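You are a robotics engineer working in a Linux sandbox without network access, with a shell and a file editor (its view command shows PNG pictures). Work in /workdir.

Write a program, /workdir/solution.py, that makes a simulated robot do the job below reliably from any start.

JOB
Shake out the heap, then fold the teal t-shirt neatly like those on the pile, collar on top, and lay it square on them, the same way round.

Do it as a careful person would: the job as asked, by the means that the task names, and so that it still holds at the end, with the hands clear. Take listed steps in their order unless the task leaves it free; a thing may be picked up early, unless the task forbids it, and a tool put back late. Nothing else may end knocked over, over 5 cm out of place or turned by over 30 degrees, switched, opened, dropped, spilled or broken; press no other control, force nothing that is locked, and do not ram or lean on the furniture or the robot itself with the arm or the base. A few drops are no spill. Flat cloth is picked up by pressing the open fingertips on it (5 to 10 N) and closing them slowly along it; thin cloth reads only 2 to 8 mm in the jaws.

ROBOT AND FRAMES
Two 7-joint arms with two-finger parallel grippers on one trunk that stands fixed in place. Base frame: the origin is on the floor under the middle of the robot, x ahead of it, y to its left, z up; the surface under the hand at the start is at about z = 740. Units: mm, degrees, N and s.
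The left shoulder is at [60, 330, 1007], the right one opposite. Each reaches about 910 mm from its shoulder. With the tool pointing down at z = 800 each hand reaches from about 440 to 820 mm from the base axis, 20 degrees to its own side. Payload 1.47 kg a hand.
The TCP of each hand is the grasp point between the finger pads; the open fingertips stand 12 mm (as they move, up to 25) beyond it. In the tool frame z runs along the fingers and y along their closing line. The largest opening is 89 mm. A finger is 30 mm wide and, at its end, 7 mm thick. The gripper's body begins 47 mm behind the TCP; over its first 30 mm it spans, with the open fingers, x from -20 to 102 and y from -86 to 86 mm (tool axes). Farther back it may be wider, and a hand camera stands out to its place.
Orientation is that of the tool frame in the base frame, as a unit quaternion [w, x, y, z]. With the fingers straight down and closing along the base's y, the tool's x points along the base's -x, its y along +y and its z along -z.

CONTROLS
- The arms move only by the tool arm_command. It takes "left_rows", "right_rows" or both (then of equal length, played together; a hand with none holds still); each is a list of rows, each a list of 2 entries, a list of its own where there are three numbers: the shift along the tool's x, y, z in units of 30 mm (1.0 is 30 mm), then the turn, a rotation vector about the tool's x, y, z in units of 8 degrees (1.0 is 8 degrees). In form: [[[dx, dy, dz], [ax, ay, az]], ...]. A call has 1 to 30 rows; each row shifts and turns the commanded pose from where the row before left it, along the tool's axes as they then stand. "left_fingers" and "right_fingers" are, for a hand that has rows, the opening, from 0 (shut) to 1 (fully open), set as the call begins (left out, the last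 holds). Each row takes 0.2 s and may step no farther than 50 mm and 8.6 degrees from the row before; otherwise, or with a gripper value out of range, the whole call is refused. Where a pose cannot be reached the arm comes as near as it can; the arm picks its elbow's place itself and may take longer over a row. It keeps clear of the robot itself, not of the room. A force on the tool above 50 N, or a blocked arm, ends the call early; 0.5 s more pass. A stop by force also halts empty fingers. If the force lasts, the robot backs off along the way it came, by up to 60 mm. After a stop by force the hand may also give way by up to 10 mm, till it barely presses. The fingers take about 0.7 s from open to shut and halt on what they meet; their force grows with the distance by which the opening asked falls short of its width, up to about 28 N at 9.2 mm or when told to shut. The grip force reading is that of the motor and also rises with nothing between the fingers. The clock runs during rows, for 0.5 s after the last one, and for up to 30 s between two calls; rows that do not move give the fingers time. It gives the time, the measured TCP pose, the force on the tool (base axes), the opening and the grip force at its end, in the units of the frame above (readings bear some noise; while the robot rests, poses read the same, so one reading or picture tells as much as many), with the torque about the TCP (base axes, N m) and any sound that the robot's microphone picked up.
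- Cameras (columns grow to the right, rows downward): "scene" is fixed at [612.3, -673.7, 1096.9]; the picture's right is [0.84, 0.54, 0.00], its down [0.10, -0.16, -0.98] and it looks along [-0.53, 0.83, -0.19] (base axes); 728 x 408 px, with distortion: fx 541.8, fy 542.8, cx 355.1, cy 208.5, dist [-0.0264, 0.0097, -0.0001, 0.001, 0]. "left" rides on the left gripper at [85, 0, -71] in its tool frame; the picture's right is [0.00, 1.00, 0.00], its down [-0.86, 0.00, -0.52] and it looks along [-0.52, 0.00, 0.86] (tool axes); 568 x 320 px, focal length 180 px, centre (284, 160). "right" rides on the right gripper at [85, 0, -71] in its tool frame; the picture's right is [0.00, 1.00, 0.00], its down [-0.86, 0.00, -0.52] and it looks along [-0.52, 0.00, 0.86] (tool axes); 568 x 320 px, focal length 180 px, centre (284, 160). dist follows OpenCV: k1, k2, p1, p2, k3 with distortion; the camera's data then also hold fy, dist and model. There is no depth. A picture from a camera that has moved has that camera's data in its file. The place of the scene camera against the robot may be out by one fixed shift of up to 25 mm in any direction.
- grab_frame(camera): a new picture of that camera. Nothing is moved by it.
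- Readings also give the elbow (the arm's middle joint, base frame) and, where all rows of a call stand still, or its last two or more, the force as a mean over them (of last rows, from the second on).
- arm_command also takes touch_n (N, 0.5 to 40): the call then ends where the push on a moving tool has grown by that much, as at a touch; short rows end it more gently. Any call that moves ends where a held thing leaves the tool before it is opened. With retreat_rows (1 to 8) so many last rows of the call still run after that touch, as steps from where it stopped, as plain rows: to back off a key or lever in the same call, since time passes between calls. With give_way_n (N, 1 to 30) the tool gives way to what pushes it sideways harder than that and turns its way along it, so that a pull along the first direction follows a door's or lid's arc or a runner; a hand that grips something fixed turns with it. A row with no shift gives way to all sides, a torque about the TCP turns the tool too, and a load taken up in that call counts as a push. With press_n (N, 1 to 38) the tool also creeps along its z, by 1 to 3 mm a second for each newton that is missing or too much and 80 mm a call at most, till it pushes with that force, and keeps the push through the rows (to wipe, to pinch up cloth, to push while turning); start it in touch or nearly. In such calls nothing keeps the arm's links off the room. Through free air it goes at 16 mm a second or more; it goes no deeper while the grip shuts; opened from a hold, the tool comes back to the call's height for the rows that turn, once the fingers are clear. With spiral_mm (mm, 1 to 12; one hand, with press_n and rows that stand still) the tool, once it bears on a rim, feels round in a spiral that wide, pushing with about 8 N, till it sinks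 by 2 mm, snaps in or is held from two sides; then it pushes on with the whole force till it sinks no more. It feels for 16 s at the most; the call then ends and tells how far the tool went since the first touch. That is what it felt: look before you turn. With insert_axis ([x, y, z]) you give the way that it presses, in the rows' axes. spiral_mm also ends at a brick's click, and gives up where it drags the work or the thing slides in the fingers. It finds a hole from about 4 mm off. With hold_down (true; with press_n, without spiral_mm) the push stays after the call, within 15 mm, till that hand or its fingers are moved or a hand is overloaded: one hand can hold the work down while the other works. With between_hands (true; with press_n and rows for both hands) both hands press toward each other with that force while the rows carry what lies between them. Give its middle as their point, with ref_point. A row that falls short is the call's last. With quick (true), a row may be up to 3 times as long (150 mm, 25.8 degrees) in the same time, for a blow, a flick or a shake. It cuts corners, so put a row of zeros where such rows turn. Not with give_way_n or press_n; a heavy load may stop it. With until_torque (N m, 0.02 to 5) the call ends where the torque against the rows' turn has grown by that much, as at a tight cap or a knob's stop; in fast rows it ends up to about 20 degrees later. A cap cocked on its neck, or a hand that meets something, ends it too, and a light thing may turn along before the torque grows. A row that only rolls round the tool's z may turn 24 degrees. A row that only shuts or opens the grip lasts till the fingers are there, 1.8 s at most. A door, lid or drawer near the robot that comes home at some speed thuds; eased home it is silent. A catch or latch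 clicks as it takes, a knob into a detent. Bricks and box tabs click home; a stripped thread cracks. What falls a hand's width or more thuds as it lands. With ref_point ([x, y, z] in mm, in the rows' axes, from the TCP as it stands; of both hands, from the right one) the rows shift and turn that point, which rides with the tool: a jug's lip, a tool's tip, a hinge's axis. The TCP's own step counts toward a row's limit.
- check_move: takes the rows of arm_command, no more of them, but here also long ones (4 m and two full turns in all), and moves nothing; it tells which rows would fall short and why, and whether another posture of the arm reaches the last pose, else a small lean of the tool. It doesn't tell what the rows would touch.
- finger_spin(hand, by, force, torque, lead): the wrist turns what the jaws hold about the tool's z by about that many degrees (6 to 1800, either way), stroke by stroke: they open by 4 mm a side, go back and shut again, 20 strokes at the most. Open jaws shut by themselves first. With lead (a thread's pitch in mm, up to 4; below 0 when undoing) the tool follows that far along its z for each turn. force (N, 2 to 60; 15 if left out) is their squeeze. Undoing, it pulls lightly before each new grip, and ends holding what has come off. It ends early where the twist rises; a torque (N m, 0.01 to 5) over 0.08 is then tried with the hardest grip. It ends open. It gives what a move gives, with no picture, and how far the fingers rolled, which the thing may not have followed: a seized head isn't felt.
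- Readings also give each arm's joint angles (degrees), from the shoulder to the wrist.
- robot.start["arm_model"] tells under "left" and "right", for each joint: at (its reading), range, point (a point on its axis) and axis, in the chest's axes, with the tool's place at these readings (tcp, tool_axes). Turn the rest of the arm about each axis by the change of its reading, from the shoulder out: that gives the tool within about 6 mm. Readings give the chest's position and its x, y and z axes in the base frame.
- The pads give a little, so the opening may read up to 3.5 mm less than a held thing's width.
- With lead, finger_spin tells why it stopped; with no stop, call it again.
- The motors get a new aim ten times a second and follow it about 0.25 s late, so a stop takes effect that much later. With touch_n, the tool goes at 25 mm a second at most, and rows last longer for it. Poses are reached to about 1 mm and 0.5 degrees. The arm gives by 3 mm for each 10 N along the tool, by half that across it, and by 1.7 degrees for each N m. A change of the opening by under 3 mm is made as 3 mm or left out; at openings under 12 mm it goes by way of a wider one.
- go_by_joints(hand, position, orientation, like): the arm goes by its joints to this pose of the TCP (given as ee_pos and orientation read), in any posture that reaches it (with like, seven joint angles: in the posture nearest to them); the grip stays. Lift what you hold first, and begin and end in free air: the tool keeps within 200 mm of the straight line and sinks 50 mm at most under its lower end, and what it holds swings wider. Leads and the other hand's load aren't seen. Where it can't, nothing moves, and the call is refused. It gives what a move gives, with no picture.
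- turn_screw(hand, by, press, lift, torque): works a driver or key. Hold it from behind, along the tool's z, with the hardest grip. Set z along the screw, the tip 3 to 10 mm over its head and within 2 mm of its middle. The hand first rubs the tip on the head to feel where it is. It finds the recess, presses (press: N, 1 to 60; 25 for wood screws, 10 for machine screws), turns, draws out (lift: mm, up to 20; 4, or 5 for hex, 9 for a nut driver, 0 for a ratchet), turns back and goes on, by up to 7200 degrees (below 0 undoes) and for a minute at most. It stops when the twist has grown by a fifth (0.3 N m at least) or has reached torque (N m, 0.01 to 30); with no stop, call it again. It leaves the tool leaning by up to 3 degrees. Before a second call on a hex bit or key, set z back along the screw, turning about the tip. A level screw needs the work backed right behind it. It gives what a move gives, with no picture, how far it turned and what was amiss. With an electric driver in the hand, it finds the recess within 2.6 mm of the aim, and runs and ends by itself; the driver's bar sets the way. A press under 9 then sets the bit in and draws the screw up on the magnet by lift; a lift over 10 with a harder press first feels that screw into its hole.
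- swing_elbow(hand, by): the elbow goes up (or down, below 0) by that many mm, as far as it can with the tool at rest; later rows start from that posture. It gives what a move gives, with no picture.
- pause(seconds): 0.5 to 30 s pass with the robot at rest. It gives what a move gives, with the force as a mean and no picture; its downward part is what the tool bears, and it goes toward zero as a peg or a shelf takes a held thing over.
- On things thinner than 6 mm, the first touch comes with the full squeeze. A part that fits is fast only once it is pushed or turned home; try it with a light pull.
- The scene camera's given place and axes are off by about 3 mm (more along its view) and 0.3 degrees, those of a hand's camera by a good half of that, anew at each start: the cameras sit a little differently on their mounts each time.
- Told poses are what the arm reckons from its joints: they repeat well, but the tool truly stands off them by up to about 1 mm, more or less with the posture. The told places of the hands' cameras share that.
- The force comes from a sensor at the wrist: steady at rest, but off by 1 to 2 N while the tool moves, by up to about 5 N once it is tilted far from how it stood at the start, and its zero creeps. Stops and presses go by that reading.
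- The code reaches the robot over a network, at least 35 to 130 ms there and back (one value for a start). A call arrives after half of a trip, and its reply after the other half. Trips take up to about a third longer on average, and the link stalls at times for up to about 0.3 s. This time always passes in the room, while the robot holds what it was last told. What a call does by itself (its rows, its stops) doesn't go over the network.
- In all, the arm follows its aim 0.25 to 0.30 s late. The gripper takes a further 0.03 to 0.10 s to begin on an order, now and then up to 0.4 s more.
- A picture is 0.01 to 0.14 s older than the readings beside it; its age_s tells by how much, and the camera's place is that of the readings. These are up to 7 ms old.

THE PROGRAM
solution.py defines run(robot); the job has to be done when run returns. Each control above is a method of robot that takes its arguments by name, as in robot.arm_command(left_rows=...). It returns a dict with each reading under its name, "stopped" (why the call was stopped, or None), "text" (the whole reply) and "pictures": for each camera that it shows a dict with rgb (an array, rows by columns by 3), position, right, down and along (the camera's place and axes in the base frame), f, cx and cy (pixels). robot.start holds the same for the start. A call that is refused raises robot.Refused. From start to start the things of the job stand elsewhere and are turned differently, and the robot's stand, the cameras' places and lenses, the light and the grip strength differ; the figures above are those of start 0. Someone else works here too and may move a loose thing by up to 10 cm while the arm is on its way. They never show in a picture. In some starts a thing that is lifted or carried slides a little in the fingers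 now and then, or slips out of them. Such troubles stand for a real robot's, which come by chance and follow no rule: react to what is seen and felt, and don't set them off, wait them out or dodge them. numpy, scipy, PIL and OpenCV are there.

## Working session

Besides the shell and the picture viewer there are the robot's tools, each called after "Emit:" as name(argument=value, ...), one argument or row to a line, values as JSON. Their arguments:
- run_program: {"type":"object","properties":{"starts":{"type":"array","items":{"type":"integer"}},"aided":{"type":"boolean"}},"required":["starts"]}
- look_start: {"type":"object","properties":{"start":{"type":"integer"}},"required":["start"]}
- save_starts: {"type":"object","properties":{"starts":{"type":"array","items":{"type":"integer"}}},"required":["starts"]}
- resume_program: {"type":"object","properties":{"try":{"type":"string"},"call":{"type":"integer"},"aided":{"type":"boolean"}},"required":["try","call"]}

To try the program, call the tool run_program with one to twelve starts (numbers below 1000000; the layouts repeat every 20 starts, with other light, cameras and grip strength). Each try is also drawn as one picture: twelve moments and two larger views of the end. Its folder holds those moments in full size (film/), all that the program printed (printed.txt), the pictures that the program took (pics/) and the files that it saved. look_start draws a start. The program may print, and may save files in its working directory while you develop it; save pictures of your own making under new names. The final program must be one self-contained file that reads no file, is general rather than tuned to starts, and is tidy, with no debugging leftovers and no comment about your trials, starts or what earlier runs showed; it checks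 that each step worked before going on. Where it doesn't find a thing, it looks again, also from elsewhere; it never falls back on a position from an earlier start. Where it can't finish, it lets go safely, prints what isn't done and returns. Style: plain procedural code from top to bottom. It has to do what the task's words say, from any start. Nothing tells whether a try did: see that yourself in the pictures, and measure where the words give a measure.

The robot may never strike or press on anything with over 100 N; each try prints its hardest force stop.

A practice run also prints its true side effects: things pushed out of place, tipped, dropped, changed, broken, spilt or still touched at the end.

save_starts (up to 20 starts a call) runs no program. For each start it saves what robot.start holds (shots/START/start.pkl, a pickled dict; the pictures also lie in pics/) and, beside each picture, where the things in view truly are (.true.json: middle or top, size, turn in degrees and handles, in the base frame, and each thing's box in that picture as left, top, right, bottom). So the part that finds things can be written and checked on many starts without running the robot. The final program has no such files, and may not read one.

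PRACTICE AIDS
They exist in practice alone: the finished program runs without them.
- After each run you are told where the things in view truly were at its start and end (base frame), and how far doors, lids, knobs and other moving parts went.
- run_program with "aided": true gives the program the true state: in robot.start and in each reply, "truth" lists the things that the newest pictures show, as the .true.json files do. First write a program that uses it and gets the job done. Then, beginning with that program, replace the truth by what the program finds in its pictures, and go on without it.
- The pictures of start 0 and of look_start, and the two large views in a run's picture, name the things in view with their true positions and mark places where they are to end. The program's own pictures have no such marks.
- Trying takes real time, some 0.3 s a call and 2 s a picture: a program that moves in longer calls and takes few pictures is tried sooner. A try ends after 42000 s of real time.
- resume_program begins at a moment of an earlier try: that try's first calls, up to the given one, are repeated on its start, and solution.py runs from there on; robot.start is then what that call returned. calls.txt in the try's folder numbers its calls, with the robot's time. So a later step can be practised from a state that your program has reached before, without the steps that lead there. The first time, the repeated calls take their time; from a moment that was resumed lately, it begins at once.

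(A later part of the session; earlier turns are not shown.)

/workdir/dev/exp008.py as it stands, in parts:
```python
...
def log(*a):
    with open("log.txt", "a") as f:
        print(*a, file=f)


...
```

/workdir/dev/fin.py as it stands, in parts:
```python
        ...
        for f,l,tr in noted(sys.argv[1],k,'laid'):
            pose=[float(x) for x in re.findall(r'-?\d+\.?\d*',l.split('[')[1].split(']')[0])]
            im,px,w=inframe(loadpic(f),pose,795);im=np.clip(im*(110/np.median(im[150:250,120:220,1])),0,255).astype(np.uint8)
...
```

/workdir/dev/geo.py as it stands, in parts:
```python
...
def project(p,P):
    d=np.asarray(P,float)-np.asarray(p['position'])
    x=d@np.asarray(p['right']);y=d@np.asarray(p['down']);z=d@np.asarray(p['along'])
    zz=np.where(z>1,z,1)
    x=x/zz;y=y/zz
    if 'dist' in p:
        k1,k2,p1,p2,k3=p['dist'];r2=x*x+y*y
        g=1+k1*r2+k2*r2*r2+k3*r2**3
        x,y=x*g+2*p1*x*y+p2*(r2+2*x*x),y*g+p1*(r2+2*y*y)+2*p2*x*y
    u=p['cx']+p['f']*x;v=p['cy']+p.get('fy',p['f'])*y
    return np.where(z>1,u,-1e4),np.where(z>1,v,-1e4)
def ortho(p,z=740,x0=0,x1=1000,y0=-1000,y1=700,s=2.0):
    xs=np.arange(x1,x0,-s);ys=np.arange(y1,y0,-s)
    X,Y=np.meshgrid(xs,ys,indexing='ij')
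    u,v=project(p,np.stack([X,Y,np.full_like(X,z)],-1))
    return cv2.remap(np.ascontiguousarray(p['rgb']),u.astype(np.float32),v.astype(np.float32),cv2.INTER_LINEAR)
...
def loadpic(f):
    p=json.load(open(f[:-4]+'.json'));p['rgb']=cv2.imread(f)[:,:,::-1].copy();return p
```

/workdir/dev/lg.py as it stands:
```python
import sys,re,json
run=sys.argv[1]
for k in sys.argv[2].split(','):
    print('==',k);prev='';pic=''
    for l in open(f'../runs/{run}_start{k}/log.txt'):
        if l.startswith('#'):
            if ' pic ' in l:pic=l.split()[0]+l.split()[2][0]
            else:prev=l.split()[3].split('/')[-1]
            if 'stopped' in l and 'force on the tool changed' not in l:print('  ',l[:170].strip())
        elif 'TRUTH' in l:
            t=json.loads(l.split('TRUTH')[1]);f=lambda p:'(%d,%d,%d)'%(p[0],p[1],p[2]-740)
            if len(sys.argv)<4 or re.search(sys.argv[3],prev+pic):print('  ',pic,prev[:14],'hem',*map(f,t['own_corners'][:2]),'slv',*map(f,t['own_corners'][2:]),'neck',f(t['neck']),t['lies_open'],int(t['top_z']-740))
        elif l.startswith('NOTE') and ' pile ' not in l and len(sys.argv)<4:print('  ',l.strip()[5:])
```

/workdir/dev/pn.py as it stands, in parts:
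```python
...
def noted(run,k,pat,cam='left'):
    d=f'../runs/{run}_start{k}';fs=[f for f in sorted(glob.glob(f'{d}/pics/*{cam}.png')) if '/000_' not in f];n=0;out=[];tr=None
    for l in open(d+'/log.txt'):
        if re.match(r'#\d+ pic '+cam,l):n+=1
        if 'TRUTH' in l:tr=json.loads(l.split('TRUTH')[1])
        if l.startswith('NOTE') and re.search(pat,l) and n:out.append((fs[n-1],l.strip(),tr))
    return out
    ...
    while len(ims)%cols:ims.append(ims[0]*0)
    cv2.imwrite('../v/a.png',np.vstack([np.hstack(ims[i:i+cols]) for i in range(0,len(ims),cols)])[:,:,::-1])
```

View /workdir/v/b.png

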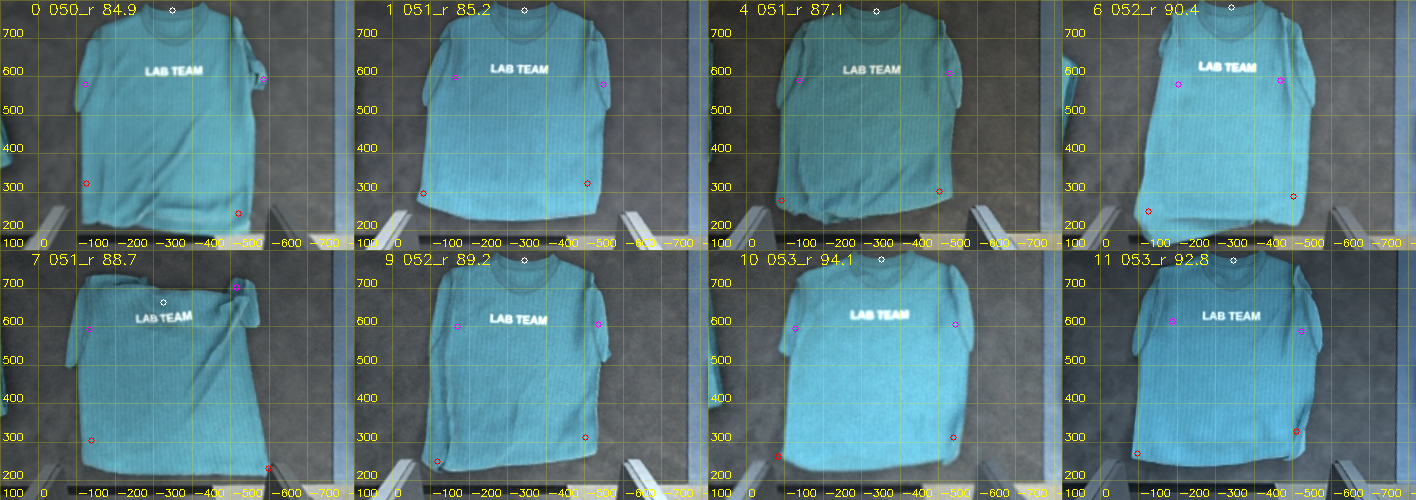

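View /workdir/v/a.png

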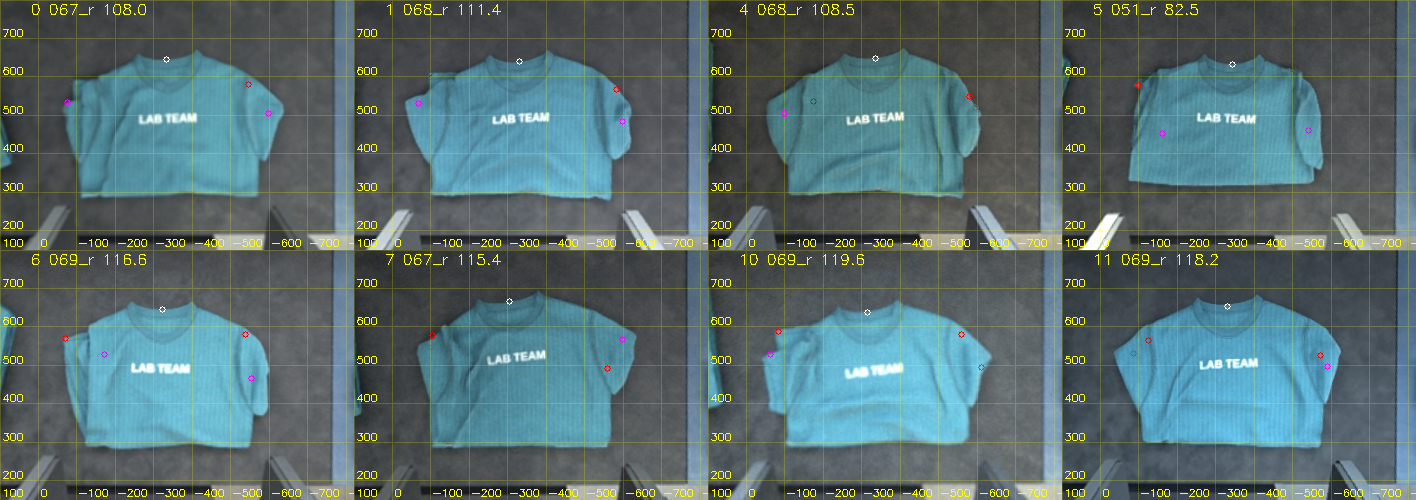

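```bash
cd /workdir/dev; for k in 0 1 4 5 6 7 10 11; do echo == $k; grep -A2 -E "fold_sides_onto_pile/pinch n=1 " ../runs/008_start$k/log.txt | cut -c1-110; grep -A4 -E "_run_code/fold_sides_onto_pile" ../runs/008_start$k/log.txt | grep TRUTH | head -1 | python -c "
import sys,json
t=json.loads(sys.stdin.read().split('TRUTH')[1]);print(t['own_corners'],t['neck'])"; done; python lg.py 008 2,3,8,9 | cut -c1-170
```

```text
== 0
#55 t=118.2 w=4368 fold_sides_onto_pile/pinch n=1 
     l [562.2, -194.9, 770.0] err [0. 0. 0.] F [-0.1, -0.4, 4.8] op 4.4 J [42, 64, 12, 52, -16, 60, 43] ey 132
     r [328.8, -208.2, 768.8] err [1. 0. 1.] F [-1.0, -0.6, 11.0] op 4.8 J [50, -7, -28, 165, -9, 22, -153] ey
[[241.0, -198.0, 975.0], [375.0, -179.0, 834.0], [501.0, -211.0, 822.0], [509.0, -167.0, 1102.0]] [636.0, -197.0, 1173.0]
== 1
#55 t=118.6 w=4295 fold_sides_onto_pile/pinch n=1 
     l [551.8, -188.9, 769.4] err [ 0. -0.  3.] F [0.8, -0.2, 5.9] op 6.9 J [42, 65, 12, 50, -14, 64, 41] ey 1
     r [333.4, -211.0, 769.4] err [2. 1. 2.] F [-0.8, -0.5, 12.7] op 7.6 J [51, -7, -30, 164, -9, 22, -156] ey
[[608.0, -162.0, 1235.0], [564.0, -172.0, 922.0], [513.0, -209.0, 833.0], [515.0, -169.0, 1113.0]] [629.0, -170.0, 1188.0]
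== 4
#55 t=115.7 w=4302 fold_sides_onto_pile/pinch n=1 
     l [562.3, -191.7, 773.5] err [ 1. -1.  2.] F [-0.6, 0.1, 7.9] op 7.2 J [42, 64, 11, 51, -15, 61, 42] ey 1
     r [334.5, -206.7, 769.5] err [2. 1. 1.] F [-0.1, 1.8, 11.5] op 7.9 J [51, -6, -29, 164, -8, 22, -154] ey 
[[546.0, -203.0, 1257.0], [549.0, -172.0, 904.0], [513.0, -226.0, 817.0], [506.0, -176.0, 1112.0]] [638.0, -177.0, 1165.0]
== 5
#42 t=90.2 w=3718 fold_sides_onto_pile/pinch n=1 
     l [565.0, -191.3, 773.3] err [ 2. -1.  2.] F [0.3, -0.7, 7.5] op 5.6 J [42, 65, 10, 50, -14, 61, 42] ey 1
     r [353.9, -186.2, 769.3] err [2. 1. 2.] F [-0.5, 0.8, 9.1] op 6.9 J [47, -1, -21, 158, -2, 23, -151] ey -
[[618.0, -173.0, 1192.0], [589.0, -136.0, 962.0], [534.0, -237.0, 834.0], [448.0, -182.0, 1255.0]] [647.0, -194.0, 1180.0]
== 6
#55 t=124.5 w=4769 fold_sides_onto_pile/pinch n=1 
     l [564.8, -175.8, 771.6] err [ 1. -0.  0.] F [0.2, -0.8, 7.2] op 4.0 J [40, 65, 11, 50, -12, 64, 40] ey 1
     r [323.7, -178.1, 770.8] err [ 1. -0.  2.] F [-1.4, -0.1, 13.8] op 6.1 J [52, -6, -24, 163, -6, 22, -148]
[[243.0, -157.0, 991.0], [341.0, -141.0, 815.0], [518.0, -204.0, 813.0], [492.0, -183.0, 1149.0]] [640.0, -167.0, 1161.0]
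== 7
#55 t=123.1 w=4651 fold_sides_onto_pile/pinch n=1 
     l [564.5, -170.8, 770.8] err [ 1. -0.  2.] F [-0.5, 0.0, 6.9] op 7.6 J [40, 64, 11, 51, -12, 65, 40] ey 1
     r [326.1, -210.7, 769.2] err [2. 1. 2.] F [-0.1, 1.5, 9.4] op 5.0 J [53, -8, -32, 165, -11, 22, -158] ey 
[[586.0, -167.0, 1246.0], [465.0, -164.0, 901.0], [505.0, -202.0, 830.0], [564.0, -165.0, 1156.0]] [641.0, -161.0, 1180.0]
== 10
#55 t=130.1 w=4818 fold_sides_onto_pile/pinch n=1 
     l [547.4, -169.0, 769.3] err [1. 0. 1.] F [0.2, -0.2, 5.8] op 8.4 J [39, 61, 12, 57, -12, 62, 58] ey 144
     r [324.6, -194.5, 769.1] err [2. 0. 1.] F [0.8, -0.6, 10.1] op 6.4 J [52, -7, -27, 164, -8, 22, -154] ey 
[[311.0, -133.0, 1026.0], [427.0, -191.0, 833.0], [480.0, -202.0, 798.0], [554.0, -166.0, 1195.0]] [613.0, -148.0, 1149.0]
== 11
#55 t=124.5 w=4460 fold_sides_onto_pile/pinch n=1 
     l [568.7, -182.8, 770.4] err [ 0. -1.  3.] F [-1.0, 0.5, 4.6] op 6.8 J [41, 65, 11, 51, -14, 62, 42] ey 1
     r [332.5, -195.6, 769.2] err [3. 1. 2.] F [-1.1, 1.6, 11.6] op 6.8 J [50, -6, -25, 163, -6, 22, -153] ey 
[[597.0, -180.0, 1258.0], [560.0, -165.0, 911.0], [561.0, -210.0, 830.0], [511.0, -173.0, 1125.0]] [649.0, -151.0, 1192.0]
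== 2
   #3l go_to_lookout hem (427,-104,4) (323,-131,2) slv (414,13,12) (402,-172,1) neck (224,-81,5) 0.12 144
   10.3 end [401.3  -1.6 740. ] [ 319.9 -109.1  740. ]
   #11s hang_and_trail hem (379,-81,119) (417,-11,352) slv (423,-64,925) (415,4,213) neck (505,-103,553) 0.06 925
   #13l hang_and_trail hem (406,-151,24) (430,-368,12) slv (455,-672,298) (436,-199,1) neck (470,-536,2) 0.24 308
   32.2 corner [ 401.9 -182.8  740. ]
   47.4 span 702.5
   #25l go_to_lookout hem (310,206,2) (566,-139,3) slv (234,-525,9) (309,150,48) neck (392,-202,8) 0.37 64
   62.4 collar None
   #31s hang_and_trail hem (417,-35,486) (450,-65,917) slv (483,-97,335) (425,-27,138) neck (399,-69,201) 0.09 920
   #33l hang_and_trail hem (383,-450,36) (444,-681,282) slv (402,-466,1) (468,-136,1) neck (365,-215,6) 0.29 303
   82.8 corner [ 462.2 -158.2  740. ]
   99.2 span 769.67
== 3
   #3l go_to_lookout hem (223,-75,4) (327,-49,2) slv (237,-193,12) (248,-8,1) neck (426,-99,5) 0.12 144
   9.6 end [ 258.5 -187.2  740. ] [315.1 -74.2 740. ]
   #11s hang_and_trail hem (432,-123,207) (465,-34,434) slv (424,-76,878) (509,-59,293) neck (407,-109,621) 0.07 935
   #13l hang_and_trail hem (455,-283,6) (491,-443,31) slv (412,-642,293) (515,-355,1) neck (455,-632,5) 0.17 307
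   28.8 corner [ 451.8 -317.8  740. ]
   38.4 span 615.34
   #25l go_to_lookout hem (331,212,41) (582,-89,3) slv (205,-454,13) (416,145,46) neck (418,-199,6) 0.38 86
   53.6 collar None
   #31s hang_and_trail hem (430,-165,502) (440,-64,909) slv (457,-121,346) (456,-2,138) neck (420,-72,211) 0.09 920
   #33l hang_and_trail hem (400,-607,2) (442,-674,277) slv (413,-476,1) (387,-91,2) neck (397,-296,2) 0.33 303
   70.8 corner [ 400.7 -115.7  740. ]
   86.4 span 774.32
   #45l go_to_lookout hem (533,-312,13) (207,-580,3) slv (655,-393,4) (296,192,6) neck (566,-28,2) 0.6 51
   101.0 collar [598.8 -18.6  32.5] [586.8 -20.6  34.7] 0.74
== 8
   #3l go_to_lookout hem (223,-75,4) (327,-49,2) slv (237,-193,12) (248,-8,1) neck (426,-99,5) 0.12 144
   10.3 end [ 261.8 -187.6  740. ] [318.3 -74.5 740. ]
   #11s hang_and_trail hem (381,-98,220) (501,-39,450) slv (430,-77,872) (513,-41,291) neck (394,-100,617) 0.07 936
   #13l hang_and_trail hem (367,-322,6) (533,-498,14) slv (412,-641,288) (521,-358,1) neck (418,-606,2) 0.18 307
   28.4 corner [ 483.5 -353.9  740. ]
   38.9 span 612.93
   #25l go_to_lookout hem (456,195,45) (614,-231,7) slv (187,-439,26) (394,147,45) neck (399,-197,6) 0.45 66
   53.6 collar None
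   #31s hang_and_trail hem (463,1,481) (451,-71,913) slv (444,-70,331) (396,-27,129) neck (454,-71,198) 0.08 919
   #33l hang_and_trail hem (419,-559,2) (435,-681,284) slv (387,-375,19) (438,-107,4) neck (353,-274,5) 0.27 305
   70.6 corner [ 420.3 -125.9  740. ]
   86.8 span 770.33
   #45l go_to_lookout hem (525,-306,7) (220,-599,2) slv (661,-403,12) (301,169,25) neck (588,-37,2) 0.64 50
   101.2 collar [600.8 -25.   33.5] [608.8 -27.   32. ] 0.9
== 9
   #3l go_to_lookout hem (427,-104,4) (323,-131,2) slv (414,13,12) (402,-172,1) neck (224,-81,5) 0.12 144
   10.5 end [388.   11.3 740. ] [ 321.8 -104.7  740. ]
   #11s hang_and_trail hem (355,-61,131) (472,-43,354) slv (437,-65,914) (485,-38,244) neck (452,-138,588) 0.07 928
   #13l hang_and_trail hem (329,-191,20) (403,-435,3) slv (440,-670,285) (435,-313,1) neck (381,-634,3) 0.2 307
   28.5 corner [ 323.6 -225.   740. ]
   42.7 span 696.4
   #25l go_to_lookout hem (326,186,41) (533,-154,2) slv (207,-538,11) (646,-76,1) neck (456,-397,2) 0.54 80
   56.6 collar [ 477.7 -405.7  -50.1] [ 467.7 -407.7  -50.8] 0.92
   #31s lay_flat hem (219,-105,27) (271,-509,4) slv (324,-534,447) (281,-187,442) neck (350,-342,561) 0.16 625
   #38l go_to_lookout hem (250,-118,2) (313,-502,1) slv (606,-536,1) (601,-169,1) neck (772,-344,2) 0.65 58
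   89.2 flat [ 790. -335.    0.] [ 842.  -345.    -5.2] 0.58 [ 790.3 -333.3   -2.5]
   95.7 across [ 789.6 -340.2   -5.2] 381.0
   #44s fold_across hem (663,-166,67) (668,-569,88) slv (714,-605,127) (735,-103,149) neck (702,-322,26) 0.12 389
   #51l go_to_lookout hem (554,-155,2) (531,-576,2) slv (508,-589,1) (511,-122,1) neck (653,-328,2) 0.46 40
   113.4 collar [ 671.4 -317.7    2.9] [ 667.4 -323.7    4.4] 0.91
   113.4 halved [ 655. -335.    0.] [ 667.4 -323.7    4.4] [358.0, 364.0, 391.0]
   #57s fold_sides_ont hem (563,-197,521) (550,-160,177) slv (543,-227,98) (503,-172,391) neck (647,-180,450) 0.09 582
   #59s fold_sides_ont hem (523,334,519) (522,366,171) slv (483,292,92) (469,376,409) neck (609,314,439) 0.1 588
   #61s fold_sides_ont hem (467,105,266) (505,251,53) slv (489,319,42) (438,143,162) neck (560,88,173) 0.18 334
   #62 t=136.0 w=5436 _run_code/fold_sides_onto_pile n=10 stopped in row 9 (left hand): the arm was blocked (forearm on something outside); the commanded pose is now the 
   136.0 setback stopped in row 9 (left hand): the arm was blocked (forearm on something outside); the commanded pose is now the measured one
```

```bash
cd /workdir/dev; python pn.py 008 2,3,8 'NOTE \S+ collar' right 2.6 4
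```

```text
(no output)
```

View /workdir/v/a.png

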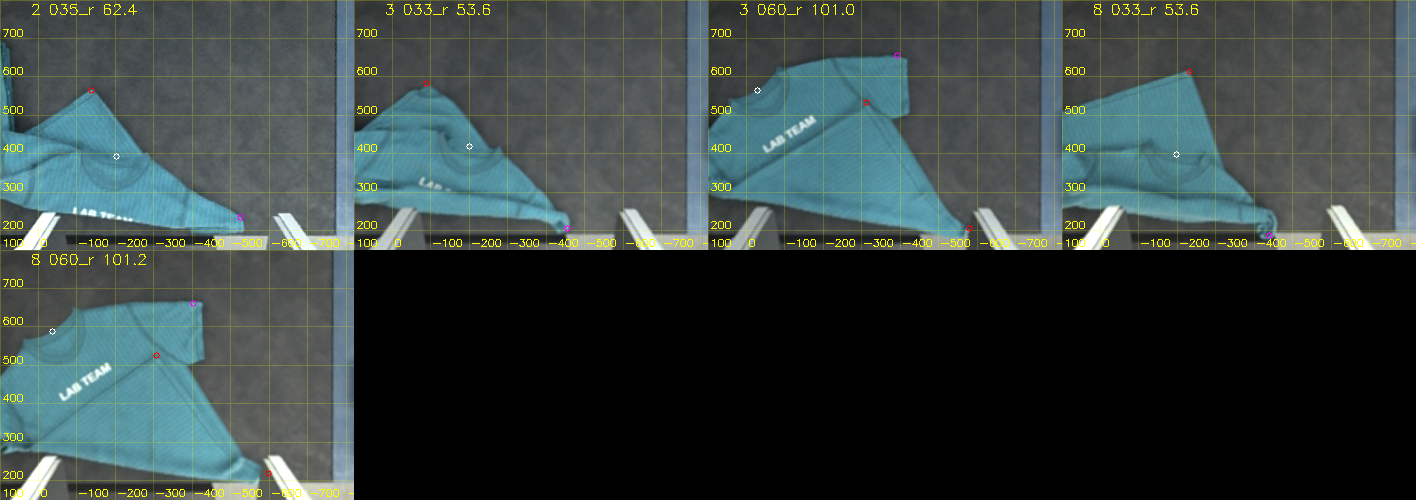

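```bash
cd /workdir/dev; cat > cor.py <<'EOF'
from pn import *
a=sys.argv;ims=[]
for k in a[2].split(','):
    for f,l,tr in noted(a[1],k,'corner')[:int(a[3]) if len(a)>3 else 1]:
        c=[float(x) for x in re.findall(r'-?\d+\.?\d*',l.split('[')[1])];x1,y1=c[0]+150,c[1]+80;s=1.1
        im=ortho(loadpic(f),744,x1-300,x1,y1-330,y1,s)[:270,:298];im=np.clip(im*1.4,0,255).astype(np.uint8);cv2.putText(im,k,(3,14),0,.5,(255,255,0),1)
        for p,col in zip(tr['own_corners']+[tr['neck'],c],[(255,0,0)]*2+[(255,0,255)]*2+[(255,255,255),(255,255,0)]):cv2.circle(im,(int((y1-p[1])/s),int((x1-p[0])/s)),3,col,1)
        ims.append(im)
while len(ims)%4:ims.append(ims[0]*0)
cv2.imwrite('../v/a.png',np.vstack([np.hstack(ims[i:i+4]) for i in range(0,len(ims),4)])[:,:,::-1])
EOF
python cor.py 008 0,1,2,3,4,5,6,7,8,9,10,11
cat > scn.py <<'EOF'
import sys,glob,cv2,numpy as np
a=sys.argv;rows=[];idx=eval(a[3]);x0,y0,x1,y1=eval(a[4]) if len(a)>4 else (170,60,440,330);z=float(a[5]) if len(a)>5 else 1
for k in a[2].split(','):
    fs=sorted(glob.glob(f'../runs/{a[1]}_start{k}/pics/*scene.png'))
    ims=[cv2.resize(np.clip(cv2.imread(fs[i])[y0:y1,x0:x1]*1.35,0,255).astype(np.uint8),None,fx=z,fy=z,interpolation=cv2.INTER_CUBIC) for i in idx]
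    cv2.putText(ims[0],k,(3,14),0,.5,(0,255,255),1);rows.append(np.hstack(ims))
c=int(a[6]) if len(a)>6 else 1
while len(rows)%c:rows.append(rows[0]*0)
cv2.imwrite('../v/b.png',np.vstack([np.hstack(rows[i:i+c]) for i in range(0,len(rows),c)]))
EOF
python scn.py 008 1,4,5,7,11 "[-4,-3,-2,-1]" "(170,60,400,290)" 1.2; for k in 0 1 4 5 6 7 10 11; do grep TRUTH ../runs/008_start$k/log.txt | tail -1 | cut -c1-400; done
```

```text
   TRUTH {"centre": [421.0, 222.0, 787.0], "corners": [[296.0, 335.0, 771.0], [299.0, 18.0, 742.0], [703.0, 198.0, 782.0], [606.0, 400.0, 794.0]], "top_z": 850.0, "own_corners": [[318.0, 36.0, 746.0], [332.0, 339.0, 771.0], [485.0, 329.0, 780.0], [549.0, 220.0, 785.0]], "lies_open": 0.32, "neck": [664.0, 269.0, 781.0]}
   TRUTH {"centre": [466.0, 252.0, 793.0], "corners": [[314.0, 141.0, 805.0], [622.0, 112.0, 798.0], [630.0, 377.0, 787.0], [316.0, 375.0, 805.0]], "top_z": 835.0, "own_corners": [[617.0, 307.0, 781.0], [571.0, 246.0, 788.0], [508.0, 315.0, 782.0], [528.0, 217.0, 791.0]], "lies_open": 0.27, "neck": [647.0, 232.0, 781.0]}
   TRUTH {"centre": [527.0, 233.0, 795.0], "corners": [[372.0, 351.0, 804.0], [392.0, 124.0, 818.0], [714.0, 99.0, 789.0], [680.0, 352.0, 780.0]], "top_z": 848.0, "own_corners": [[611.0, 308.0, 800.0], [620.0, 251.0, 786.0], [566.0, 283.0, 780.0], [598.0, 249.0, 800.0]], "lies_open": 0.26, "neck": [714.0, 209.0, 781.0]}
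   TRUTH {"centre": [531.0, 279.0, 793.0], "corners": [[361.0, 194.0, 797.0], [641.0, 82.0, 791.0], [706.0, 353.0, 786.0], [420.0, 436.0, 810.0]], "top_z": 825.0, "own_corners": [[671.0, 267.0, 791.0], [582.0, 205.0, 790.0], [579.0, 296.0, 780.0], [531.0, 387.0, 788.0]], "lies_open": 0.27, "neck": [680.0, 206.0, 781.0]}
   TRUTH {"centre": [439.0, 241.0, 794.0], "corners": [[236.0, 153.0, 753.0], [673.0, 84.0, 784.0], [670.0, 321.0, 786.0], [347.0, 364.0, 789.0]], "top_z": 846.0, "own_corners": [[238.0, 193.0, 742.0], [406.0, 363.0, 781.0], [555.0, 281.0, 780.0], [542.0, 208.0, 789.0]], "lies_open": 0.29, "neck": [662.0, 162.0, 781.0]}
   TRUTH {"centre": [502.0, 227.0, 792.0], "corners": [[341.0, 330.0, 809.0], [328.0, 78.0, 791.0], [712.0, 111.0, 778.0], [667.0, 371.0, 792.0]], "top_z": 825.0, "own_corners": [[629.0, 319.0, 782.0], [531.0, 245.0, 787.0], [540.0, 290.0, 780.0], [618.0, 244.0, 790.0]], "lies_open": 0.31, "neck": [706.0, 233.0, 781.0]}
   TRUTH {"centre": [490.0, 211.0, 794.0], "corners": [[363.0, 321.0, 790.0], [340.0, 74.0, 789.0], [718.0, 117.0, 789.0], [637.0, 400.0, 762.0]], "top_z": 836.0, "own_corners": [[415.0, 167.0, 795.0], [486.0, 288.0, 794.0], [536.0, 283.0, 780.0], [638.0, 266.0, 780.0]], "lies_open": 0.29, "neck": [698.0, 215.0, 781.0]}
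   TRUTH {"centre": [522.0, 277.0, 792.0], "corners": [[364.0, 405.0, 802.0], [363.0, 149.0, 800.0], [727.0, 147.0, 792.0], [666.0, 434.0, 778.0]], "top_z": 821.0, "own_corners": [[641.0, 370.0, 787.0], [614.0, 279.0, 784.0], [600.0, 341.0, 780.0], [574.0, 249.0, 794.0]], "lies_open": 0.3, "neck": [715.0, 283.0, 781.0]}
```

View /workdir/v/a.png

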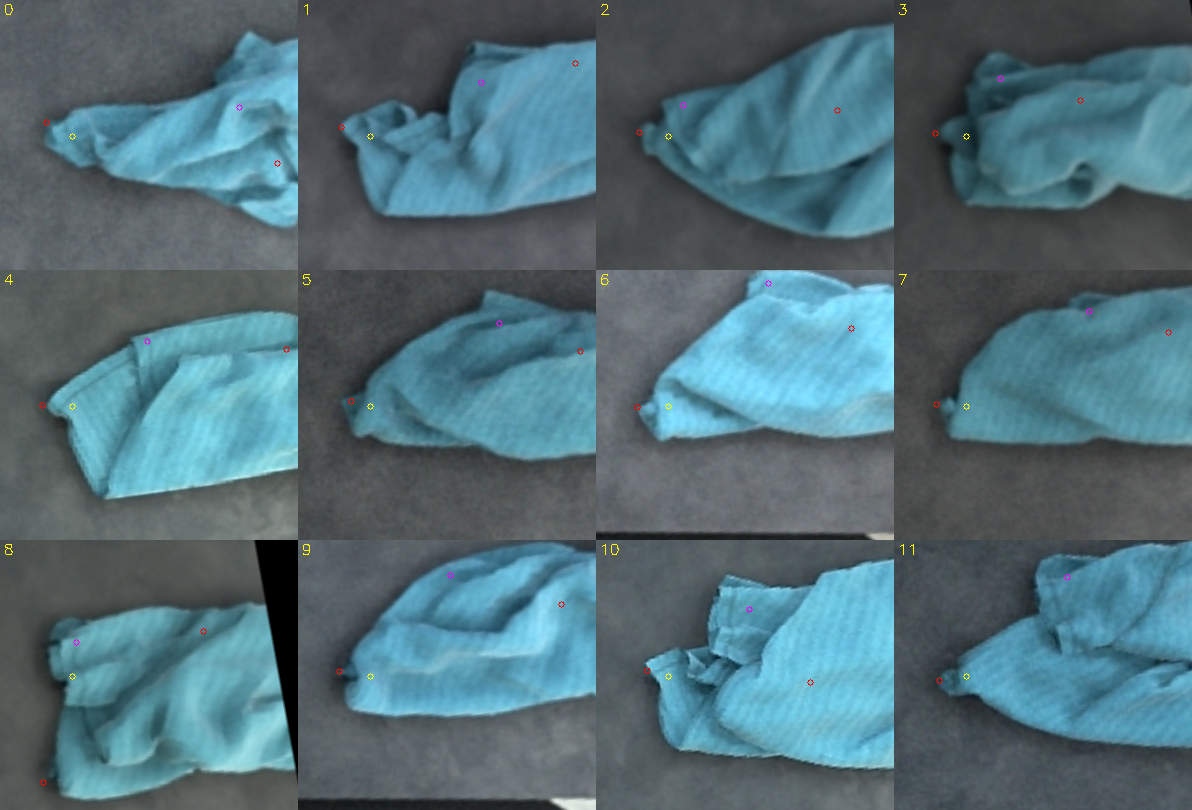

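View /workdir/v/b.png

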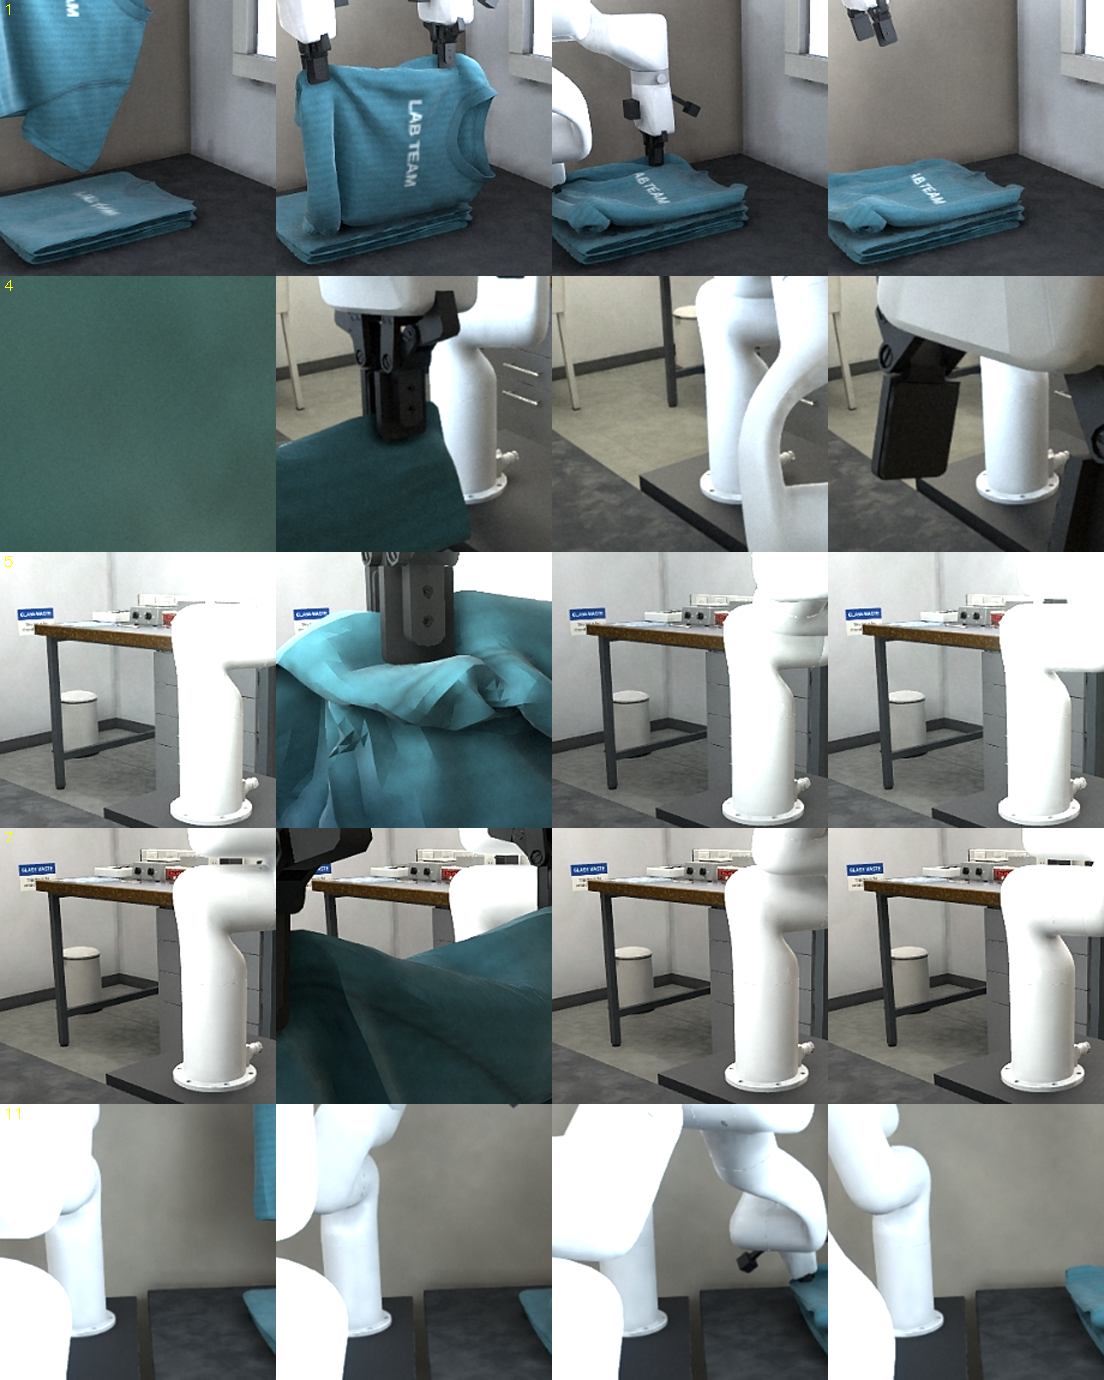

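```bash
cd /workdir/dev; grep -A2 -E "^#(5[3-9]|6[0-2]) t" ../runs/008_start9/log.txt | cut -c1-200; grep NOTE ../runs/008_start9/log.txt | tail -4; grep -E "NOTE" ../runs/008_start5/log.txt | tail -5; for k in 0 1 4 5 6 7 10 11; do grep -A2 -E "_run_code/fold_sides_onto_pile" ../runs/008_start$k/log.txt | grep -E "^     [lr]" | sed -n 7,8p | cut -c1-150; done; python - <<'EOF'
import re
for k in range(12):
    t0=0;o=[]
    for l in open(f'../runs/008_start{k}/log.txt'):
        m=re.match(r'#(\d+) t=([\d.]+) w=(\d+) (\S+) n=(\d+)',l)
        if m:
            t=float(m[2])
            if 'pinch' in m[4] and m[5]=='1':o.append(round(t-t0,1))
            t0=t;w=m[3]
    print(k,o,t0,w)
EOF
sed -n 28,34p ../runs/008_start1/calls.txt | cut -c1-300
```

```text
#53 t=117.5 w=4477 fold_sides_onto_pile/pinch n=11 
     l [563.3, -185.0, 789.6] err [ 1. -0.  2.] F [-0.1, -0.1, 0.0] op 53.7 J [41, 63, 11, 50, -13, 64, 41] ey 135
     r [334.6, -203.9, 785.4] err [ 1. -1. -1.] F [0.2, 0.1, -0.1] op 53.7 J [49, -10, -26, 163, -10, 27, -152] ey -350
#54 t=119.2 w=4543 fold_sides_onto_pile/pinch n=2 
     l [563.3, -185.4, 768.3] err [ 1. -1.  3.] F [-0.6, 0.4, 4.2] op 53.9 J [41, 65, 11, 50, -14, 62, 41] ey 133
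     r [334.4, -201.7, 767.5] err [1. 1. 3.] F [-0.3, 0.4, 6.1] op 53.2 J [51, -5, -27, 163, -6, 22, -155] ey -330
#55 t=121.2 w=4649 fold_sides_onto_pile/pinch n=1 
     l [563.3, -186.8, 771.0] err [ 0. -1.  3.] F [0.0, -0.2, 6.2] op 7.3 J [42, 64, 10, 51, -14, 62, 41] ey 133
     r [336.3, -201.0, 770.1] err [2. 1. 3.] F [1.1, 1.0, 11.3] op 7.7 J [51, -6, -27, 163, -6, 22, -156] ey -332
#56 t=123.8 w=4764 _run_code/fold_sides_onto_pile n=9 
     l [551.7, -173.0, 1308.3] err [ 2. -1. -7.] F [-0.7, -1.2, -0.8] op 6.8 J [37, 18, 12, 61, -6, 50, 53] ey 236
     r [333.4, -199.5, 1319.2] err [-1.  3. -5.] F [1.9, -0.1, -1.1] op 6.8 J [46, -12, -14, 66, -4, 126, -154] ey -347
--
#58 t=130.1 w=5127 _run_code/fold_sides_onto_pile n=17 
     l [523.0, 331.6, 1322.5] err [-1.  2. -1.] F [-0.1, 0.2, -0.5] op 6.8 J [99, -16, -75, 62, -23, 103, 1] ey 390
     r [299.8, 358.2, 1315.7] err [-1.  0.  2.] F [-0.9, -1.0, -0.7] op 6.8 J [64, 21, 9, 60, -6, 43, -94] ey -187
--
#60 t=133.2 w=5301 _run_code/fold_sides_onto_pile n=10 
     l [482.7, 99.2, 1067.9] err [-0. -0. -2.] F [-0.8, 0.3, -0.7] op 6.8 J [103, 2, -76, 100, 2, 80, 15] ey 296
     r [255.8, 138.6, 1068.4] err [-0. -1.  0.] F [-0.2, -0.5, -0.5] op 6.4 J [57, -10, 10, 118, 3, 52, -103] ey -326
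--
#62 t=136.0 w=5436 _run_code/fold_sides_onto_pile n=10 stopped in row 9 (left hand): the arm was blocked (forearm on something outside); the commanded pose is now the measured one
     l [523.4, 289.5, 910.2] err [-15. -72.  76.] F [-0.8, -0.2, -0.6] op 6.8 J [109, -15, -100, 123, -18, 56, 6] ey 392
     r [294.0, 325.1, 899.1] err [-16. -69.  71.] F [-0.4, -0.2, -0.6] op 6.4 J [68, 29, 2, 108, -9, 2, -90] ey -155
NOTE 113.4 pile [430.7 264.1 -12. ] 0.79
NOTE 113.4 collar [ 671.4 -317.7    2.9] [ 667.4 -323.7    4.4] 0.91
NOTE 113.4 halved [ 655. -335.    0.] [ 667.4 -323.7    4.4] [358.0, 364.0, 391.0]
NOTE 136.0 setback stopped in row 9 (left hand): the arm was blocked (forearm on something outside); the commanded pose is now the measured one
NOTE 51.3 collar [ 481.  -420.3  -50.8] [ 473.  -420.3  -50. ] 0.91
NOTE 82.5 pile [535.4 243.8 -15. ] 0.87
NOTE 82.5 collar [ 665.6 -334.2   -1.6] [ 655.6 -338.2   -0.9] 0.76
NOTE 82.5 halved [ 662. -335.    0.] [ 655.6 -338.2   -0.9] [340.0, 337.0, 328.0]
NOTE 112.2 laid [535.4 243.8 -15. ]
     l [560.6, 376.9, 833.2] err [ 2. -1. -1.] F [-0.6, -0.2, 0.2] op 4.0 J [5, 16, -8, 120, -8, 43, 20] ey 325
     r [328.6, 296.2, 828.2] err [ 1. -0. -0.] F [2.6, 0.5, -1.9] op 4.0 J [67, 36, -1, 112, -3, -11, -127] ey -132
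     l [569.6, 357.2, 829.0] err [ 0. -0. -1.] F [0.1, -0.5, -0.1] op 6.3 J [2, 18, -5, 118, 2, 44, -6] ey 330
     r [344.1, 343.7, 823.6] err [ 1. -2.  0.] F [0.7, -0.9, 0.7] op 6.3 J [67, 44, 0, 99, -4, -4, -108] ey -109
     l [631.7, 343.2, 829.6] err [-1.  1.  0.] F [-0.1, 0.1, 0.7] op 5.2 J [1, 28, -2, 102, 1, 50, 0] ey 330
     r [396.0, 319.9, 824.0] err [0. 1. 1.] F [0.1, -0.5, 0.7] op 6.0 J [63, 44, 0, 99, -1, -4, -119] ey -116
     l [642.8, 354.6, 829.5] err [-1.  0. -0.] F [0.1, -0.6, -0.1] op 5.3 J [0, 30, -3, 99, 2, 51, -18] ey 333
     r [432.8, 394.1, 823.3] err [-0. -0.  0.] F [-0.5, -0.6, 0.6] op 5.3 J [62, 59, 1, 70, -2, 9, -101] ey -84
     l [620.4, 316.0, 834.7] err [1. 2. 0.] F [-0.8, -0.7, -0.2] op 4.0 J [3, 26, -2, 105, 1, 49, -9] ey 322
     r [373.7, 339.2, 826.2] err [-1. -1. -2.] F [0.2, -0.5, 0.2] op 5.1 J [64, 45, 0, 96, -3, -2, -102] ey -111
     l [608.1, 352.8, 829.4] err [-0.  0. -0.] F [-0.7, -0.8, 0.3] op 6.8 J [1, 24, -4, 109, 3, 47, 4] ey 330
     r [363.0, 302.7, 823.5] err [ 0. -1.  0.] F [1.0, -2.9, -0.1] op 5.0 J [65, 40, -1, 107, -1, -8, -123] ey -125
     l [609.3, 348.1, 827.2] err [-1. -4. -2.] F [0.2, -0.4, -0.4] op 7.2 J [0, 25, -2, 108, 2, 47, 7] ey 331
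     r [383.6, 296.7, 822.9] err [ 0. -3. -0.] F [-0.2, 0.0, 0.6] op 4.8 J [63, 40, 0, 106, 0, -8, -128] ey -126
     l [621.1, 388.2, 829.3] err [-1.  1.  0.] F [-0.5, 0.4, -0.2] op 6.5 J [7, 27, -10, 105, -13, 48, 12] ey 316
     r [378.0, 358.3, 822.1] err [ 0. -2. -1.] F [-0.3, -0.4, 0.5] op 6.1 J [65, 48, 0, 91, -2, 0, -117] ey -100
0 [2.1, 2.2, 5.6, 1.2, 5.7] 141.1 5157
1 [1.8, 2.0, 5.6, 5.6, 2.0] 139.6 5211
2 [5.6, 5.6, 5.7, 5.6] 105.3 4445
3 [2.0, 2.1, 2.1, 5.6] 105.2 4301
4 [1.6, 2.2, 5.6, 1.1, 1.8] 138.3 5217
5 [2.2, 1.6, 5.6, 2.5] 112.2 4754
6 [5.6, 5.5, 5.6, 5.5, 2.1] 146.7 5502
7 [2.1, 1.6, 5.7, 5.6, 2.4] 146.1 5510
8 [1.2, 2.2, 2.0, 5.7] 105.2 4453
9 [2.2, 5.7, 5.7, 2.2, 2.0] 143.5 5725
10 [5.6, 5.6, 5.5, 5.6, 5.6] 155.1 5710
11 [5.6, 5.5, 5.6, 5.5, 2.0] 145.4 5332
28 59.4 s arm_command
29 65.0 s arm_command
30 70.4 s arm_command
31 70.5 s grab_frame
32 76.1 s arm_command
33 77.9 s arm_command
34 79.3 s arm_command
```

```bash
cd /workdir/dev; ls ../runs/008_start1/film | tr '\n' ' '; python - <<'EOF'
import cv2,glob,numpy as np,json
from geo import *
ims=[]
for k in (0,1,4,5,6,7,10,11):
    f=sorted(glob.glob(f'../runs/008_start{k}/pics/*scene.png'))[-1];p=loadpic(f)
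    import re
    pose=[float(x) for x in re.findall(r'-?\d+\.?\d*',[l for l in open(f'../runs/008_start{k}/log.txt') if 'laid' in l][0].split('[')[1])]
    u,v=project(p,np.array([pose[0],pose[1],790]));print(k,p['position'],int(u),int(v))
    d=np.linalg.norm(np.array(p['position'])-[pose[0],pose[1],790]);w=p['f']*300/d
    M=np.array([[450/(2*w),0,225-u*450/(2*w)],[0,450/(2*w),130-v*450/(2*w)]]);im=cv2.warpAffine(p['rgb'],M,(450,260),flags=cv2.INTER_CUBIC);im=np.clip(im*1.4,0,255).astype(np.uint8);cv2.putText(im,str(k),(3,14),0,.5,(255,255,0),1);ims.append(im)
ims.append(ims[0]*0)
cv2.imwrite('../v/a.png',np.vstack([np.hstack(ims[i:i+3]) for i in (0,3,6)])[:,:,::-1])
for k in range(20):
    for f in glob.glob(f'../shots/{k}/pics/*left.true.json'):
        T=json.load(open(f));T=T if isinstance(T,list) else T.get('things',T)
        print(k,[(t['centre'],t.get('turn'),t.get('size')) for t in T if 'folded' in t['name']][:1])
EOF
```

```text
00_0s.png 01_15s.png 02_30s.png 03_47s.png 04_65s.png 05_70s.png 06_88s.png 07_100s.png 08_119s.png 09_127s.png 10_140s.png 11_140s.png 0 [612.3, -673.7, 1096.9] 605 298
1 [-11.1, -822.8, 1235.7] 244 230
4 [600.4, 377.0, 1210.2] 242 755
5 [761.2, 303.1, 1115.7] 556 721
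6 [569.2, -861.9, 1096.6] 550 279
7 [744.2, 287.6, 1129.3] 520 719
10 [347.0, -866.1, 1190.1] 535 252
11 [168.1, -778.5, 1200.8] 465 232
0 [([507.0, 243.0, 769.0], None, [286.0, 372.0, 20.0])]
1 [([486.0, 238.0, 769.0], None, [286.0, 372.0, 20.0])]
2 [([527.0, 200.0, 769.0], None, [286.0, 372.0, 20.0])]
3 [([489.0, 261.0, 769.0], None, [286.0, 372.0, 20.0])]
4 [([553.0, 220.0, 769.0], None, [286.0, 372.0, 20.0])]
5 [([535.0, 242.0, 769.0], None, [286.0, 372.0, 20.0])]
6 [([509.0, 212.0, 769.0], None, [286.0, 372.0, 20.0])]
7 [([535.0, 224.0, 769.0], None, [286.0, 372.0, 20.0])]
8 [([474.0, 264.0, 769.0], None, [286.0, 372.0, 20.0])]
9 [([429.0, 264.0, 769.0], None, [286.0, 372.0, 20.0])]
10 [([552.0, 215.0, 769.0], None, [286.0, 372.0, 20.0])]
11 [([546.0, 251.0, 769.0], None, [286.0, 372.0, 20.0])]
12 [([482.0, 281.0, 769.0], None, [286.0, 372.0, 20.0])]
13 [([433.0, 231.0, 769.0], None, [286.0, 372.0, 20.0])]
14 [([525.0, 243.0, 769.0], None, [286.0, 372.0, 20.0])]
15 [([521.0, 278.0, 769.0], None, [286.0, 372.0, 20.0])]
16 [([522.0, 274.0, 769.0], None, [286.0, 372.0, 20.0])]
17 [([494.0, 275.0, 769.0], None, [286.0, 372.0, 20.0])]
18 [([449.0, 273.0, 769.0], None, [286.0, 372.0, 20.0])]
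19 [([460.0, 250.0, 769.0], None, [286.0, 372.0, 20.0])]
```

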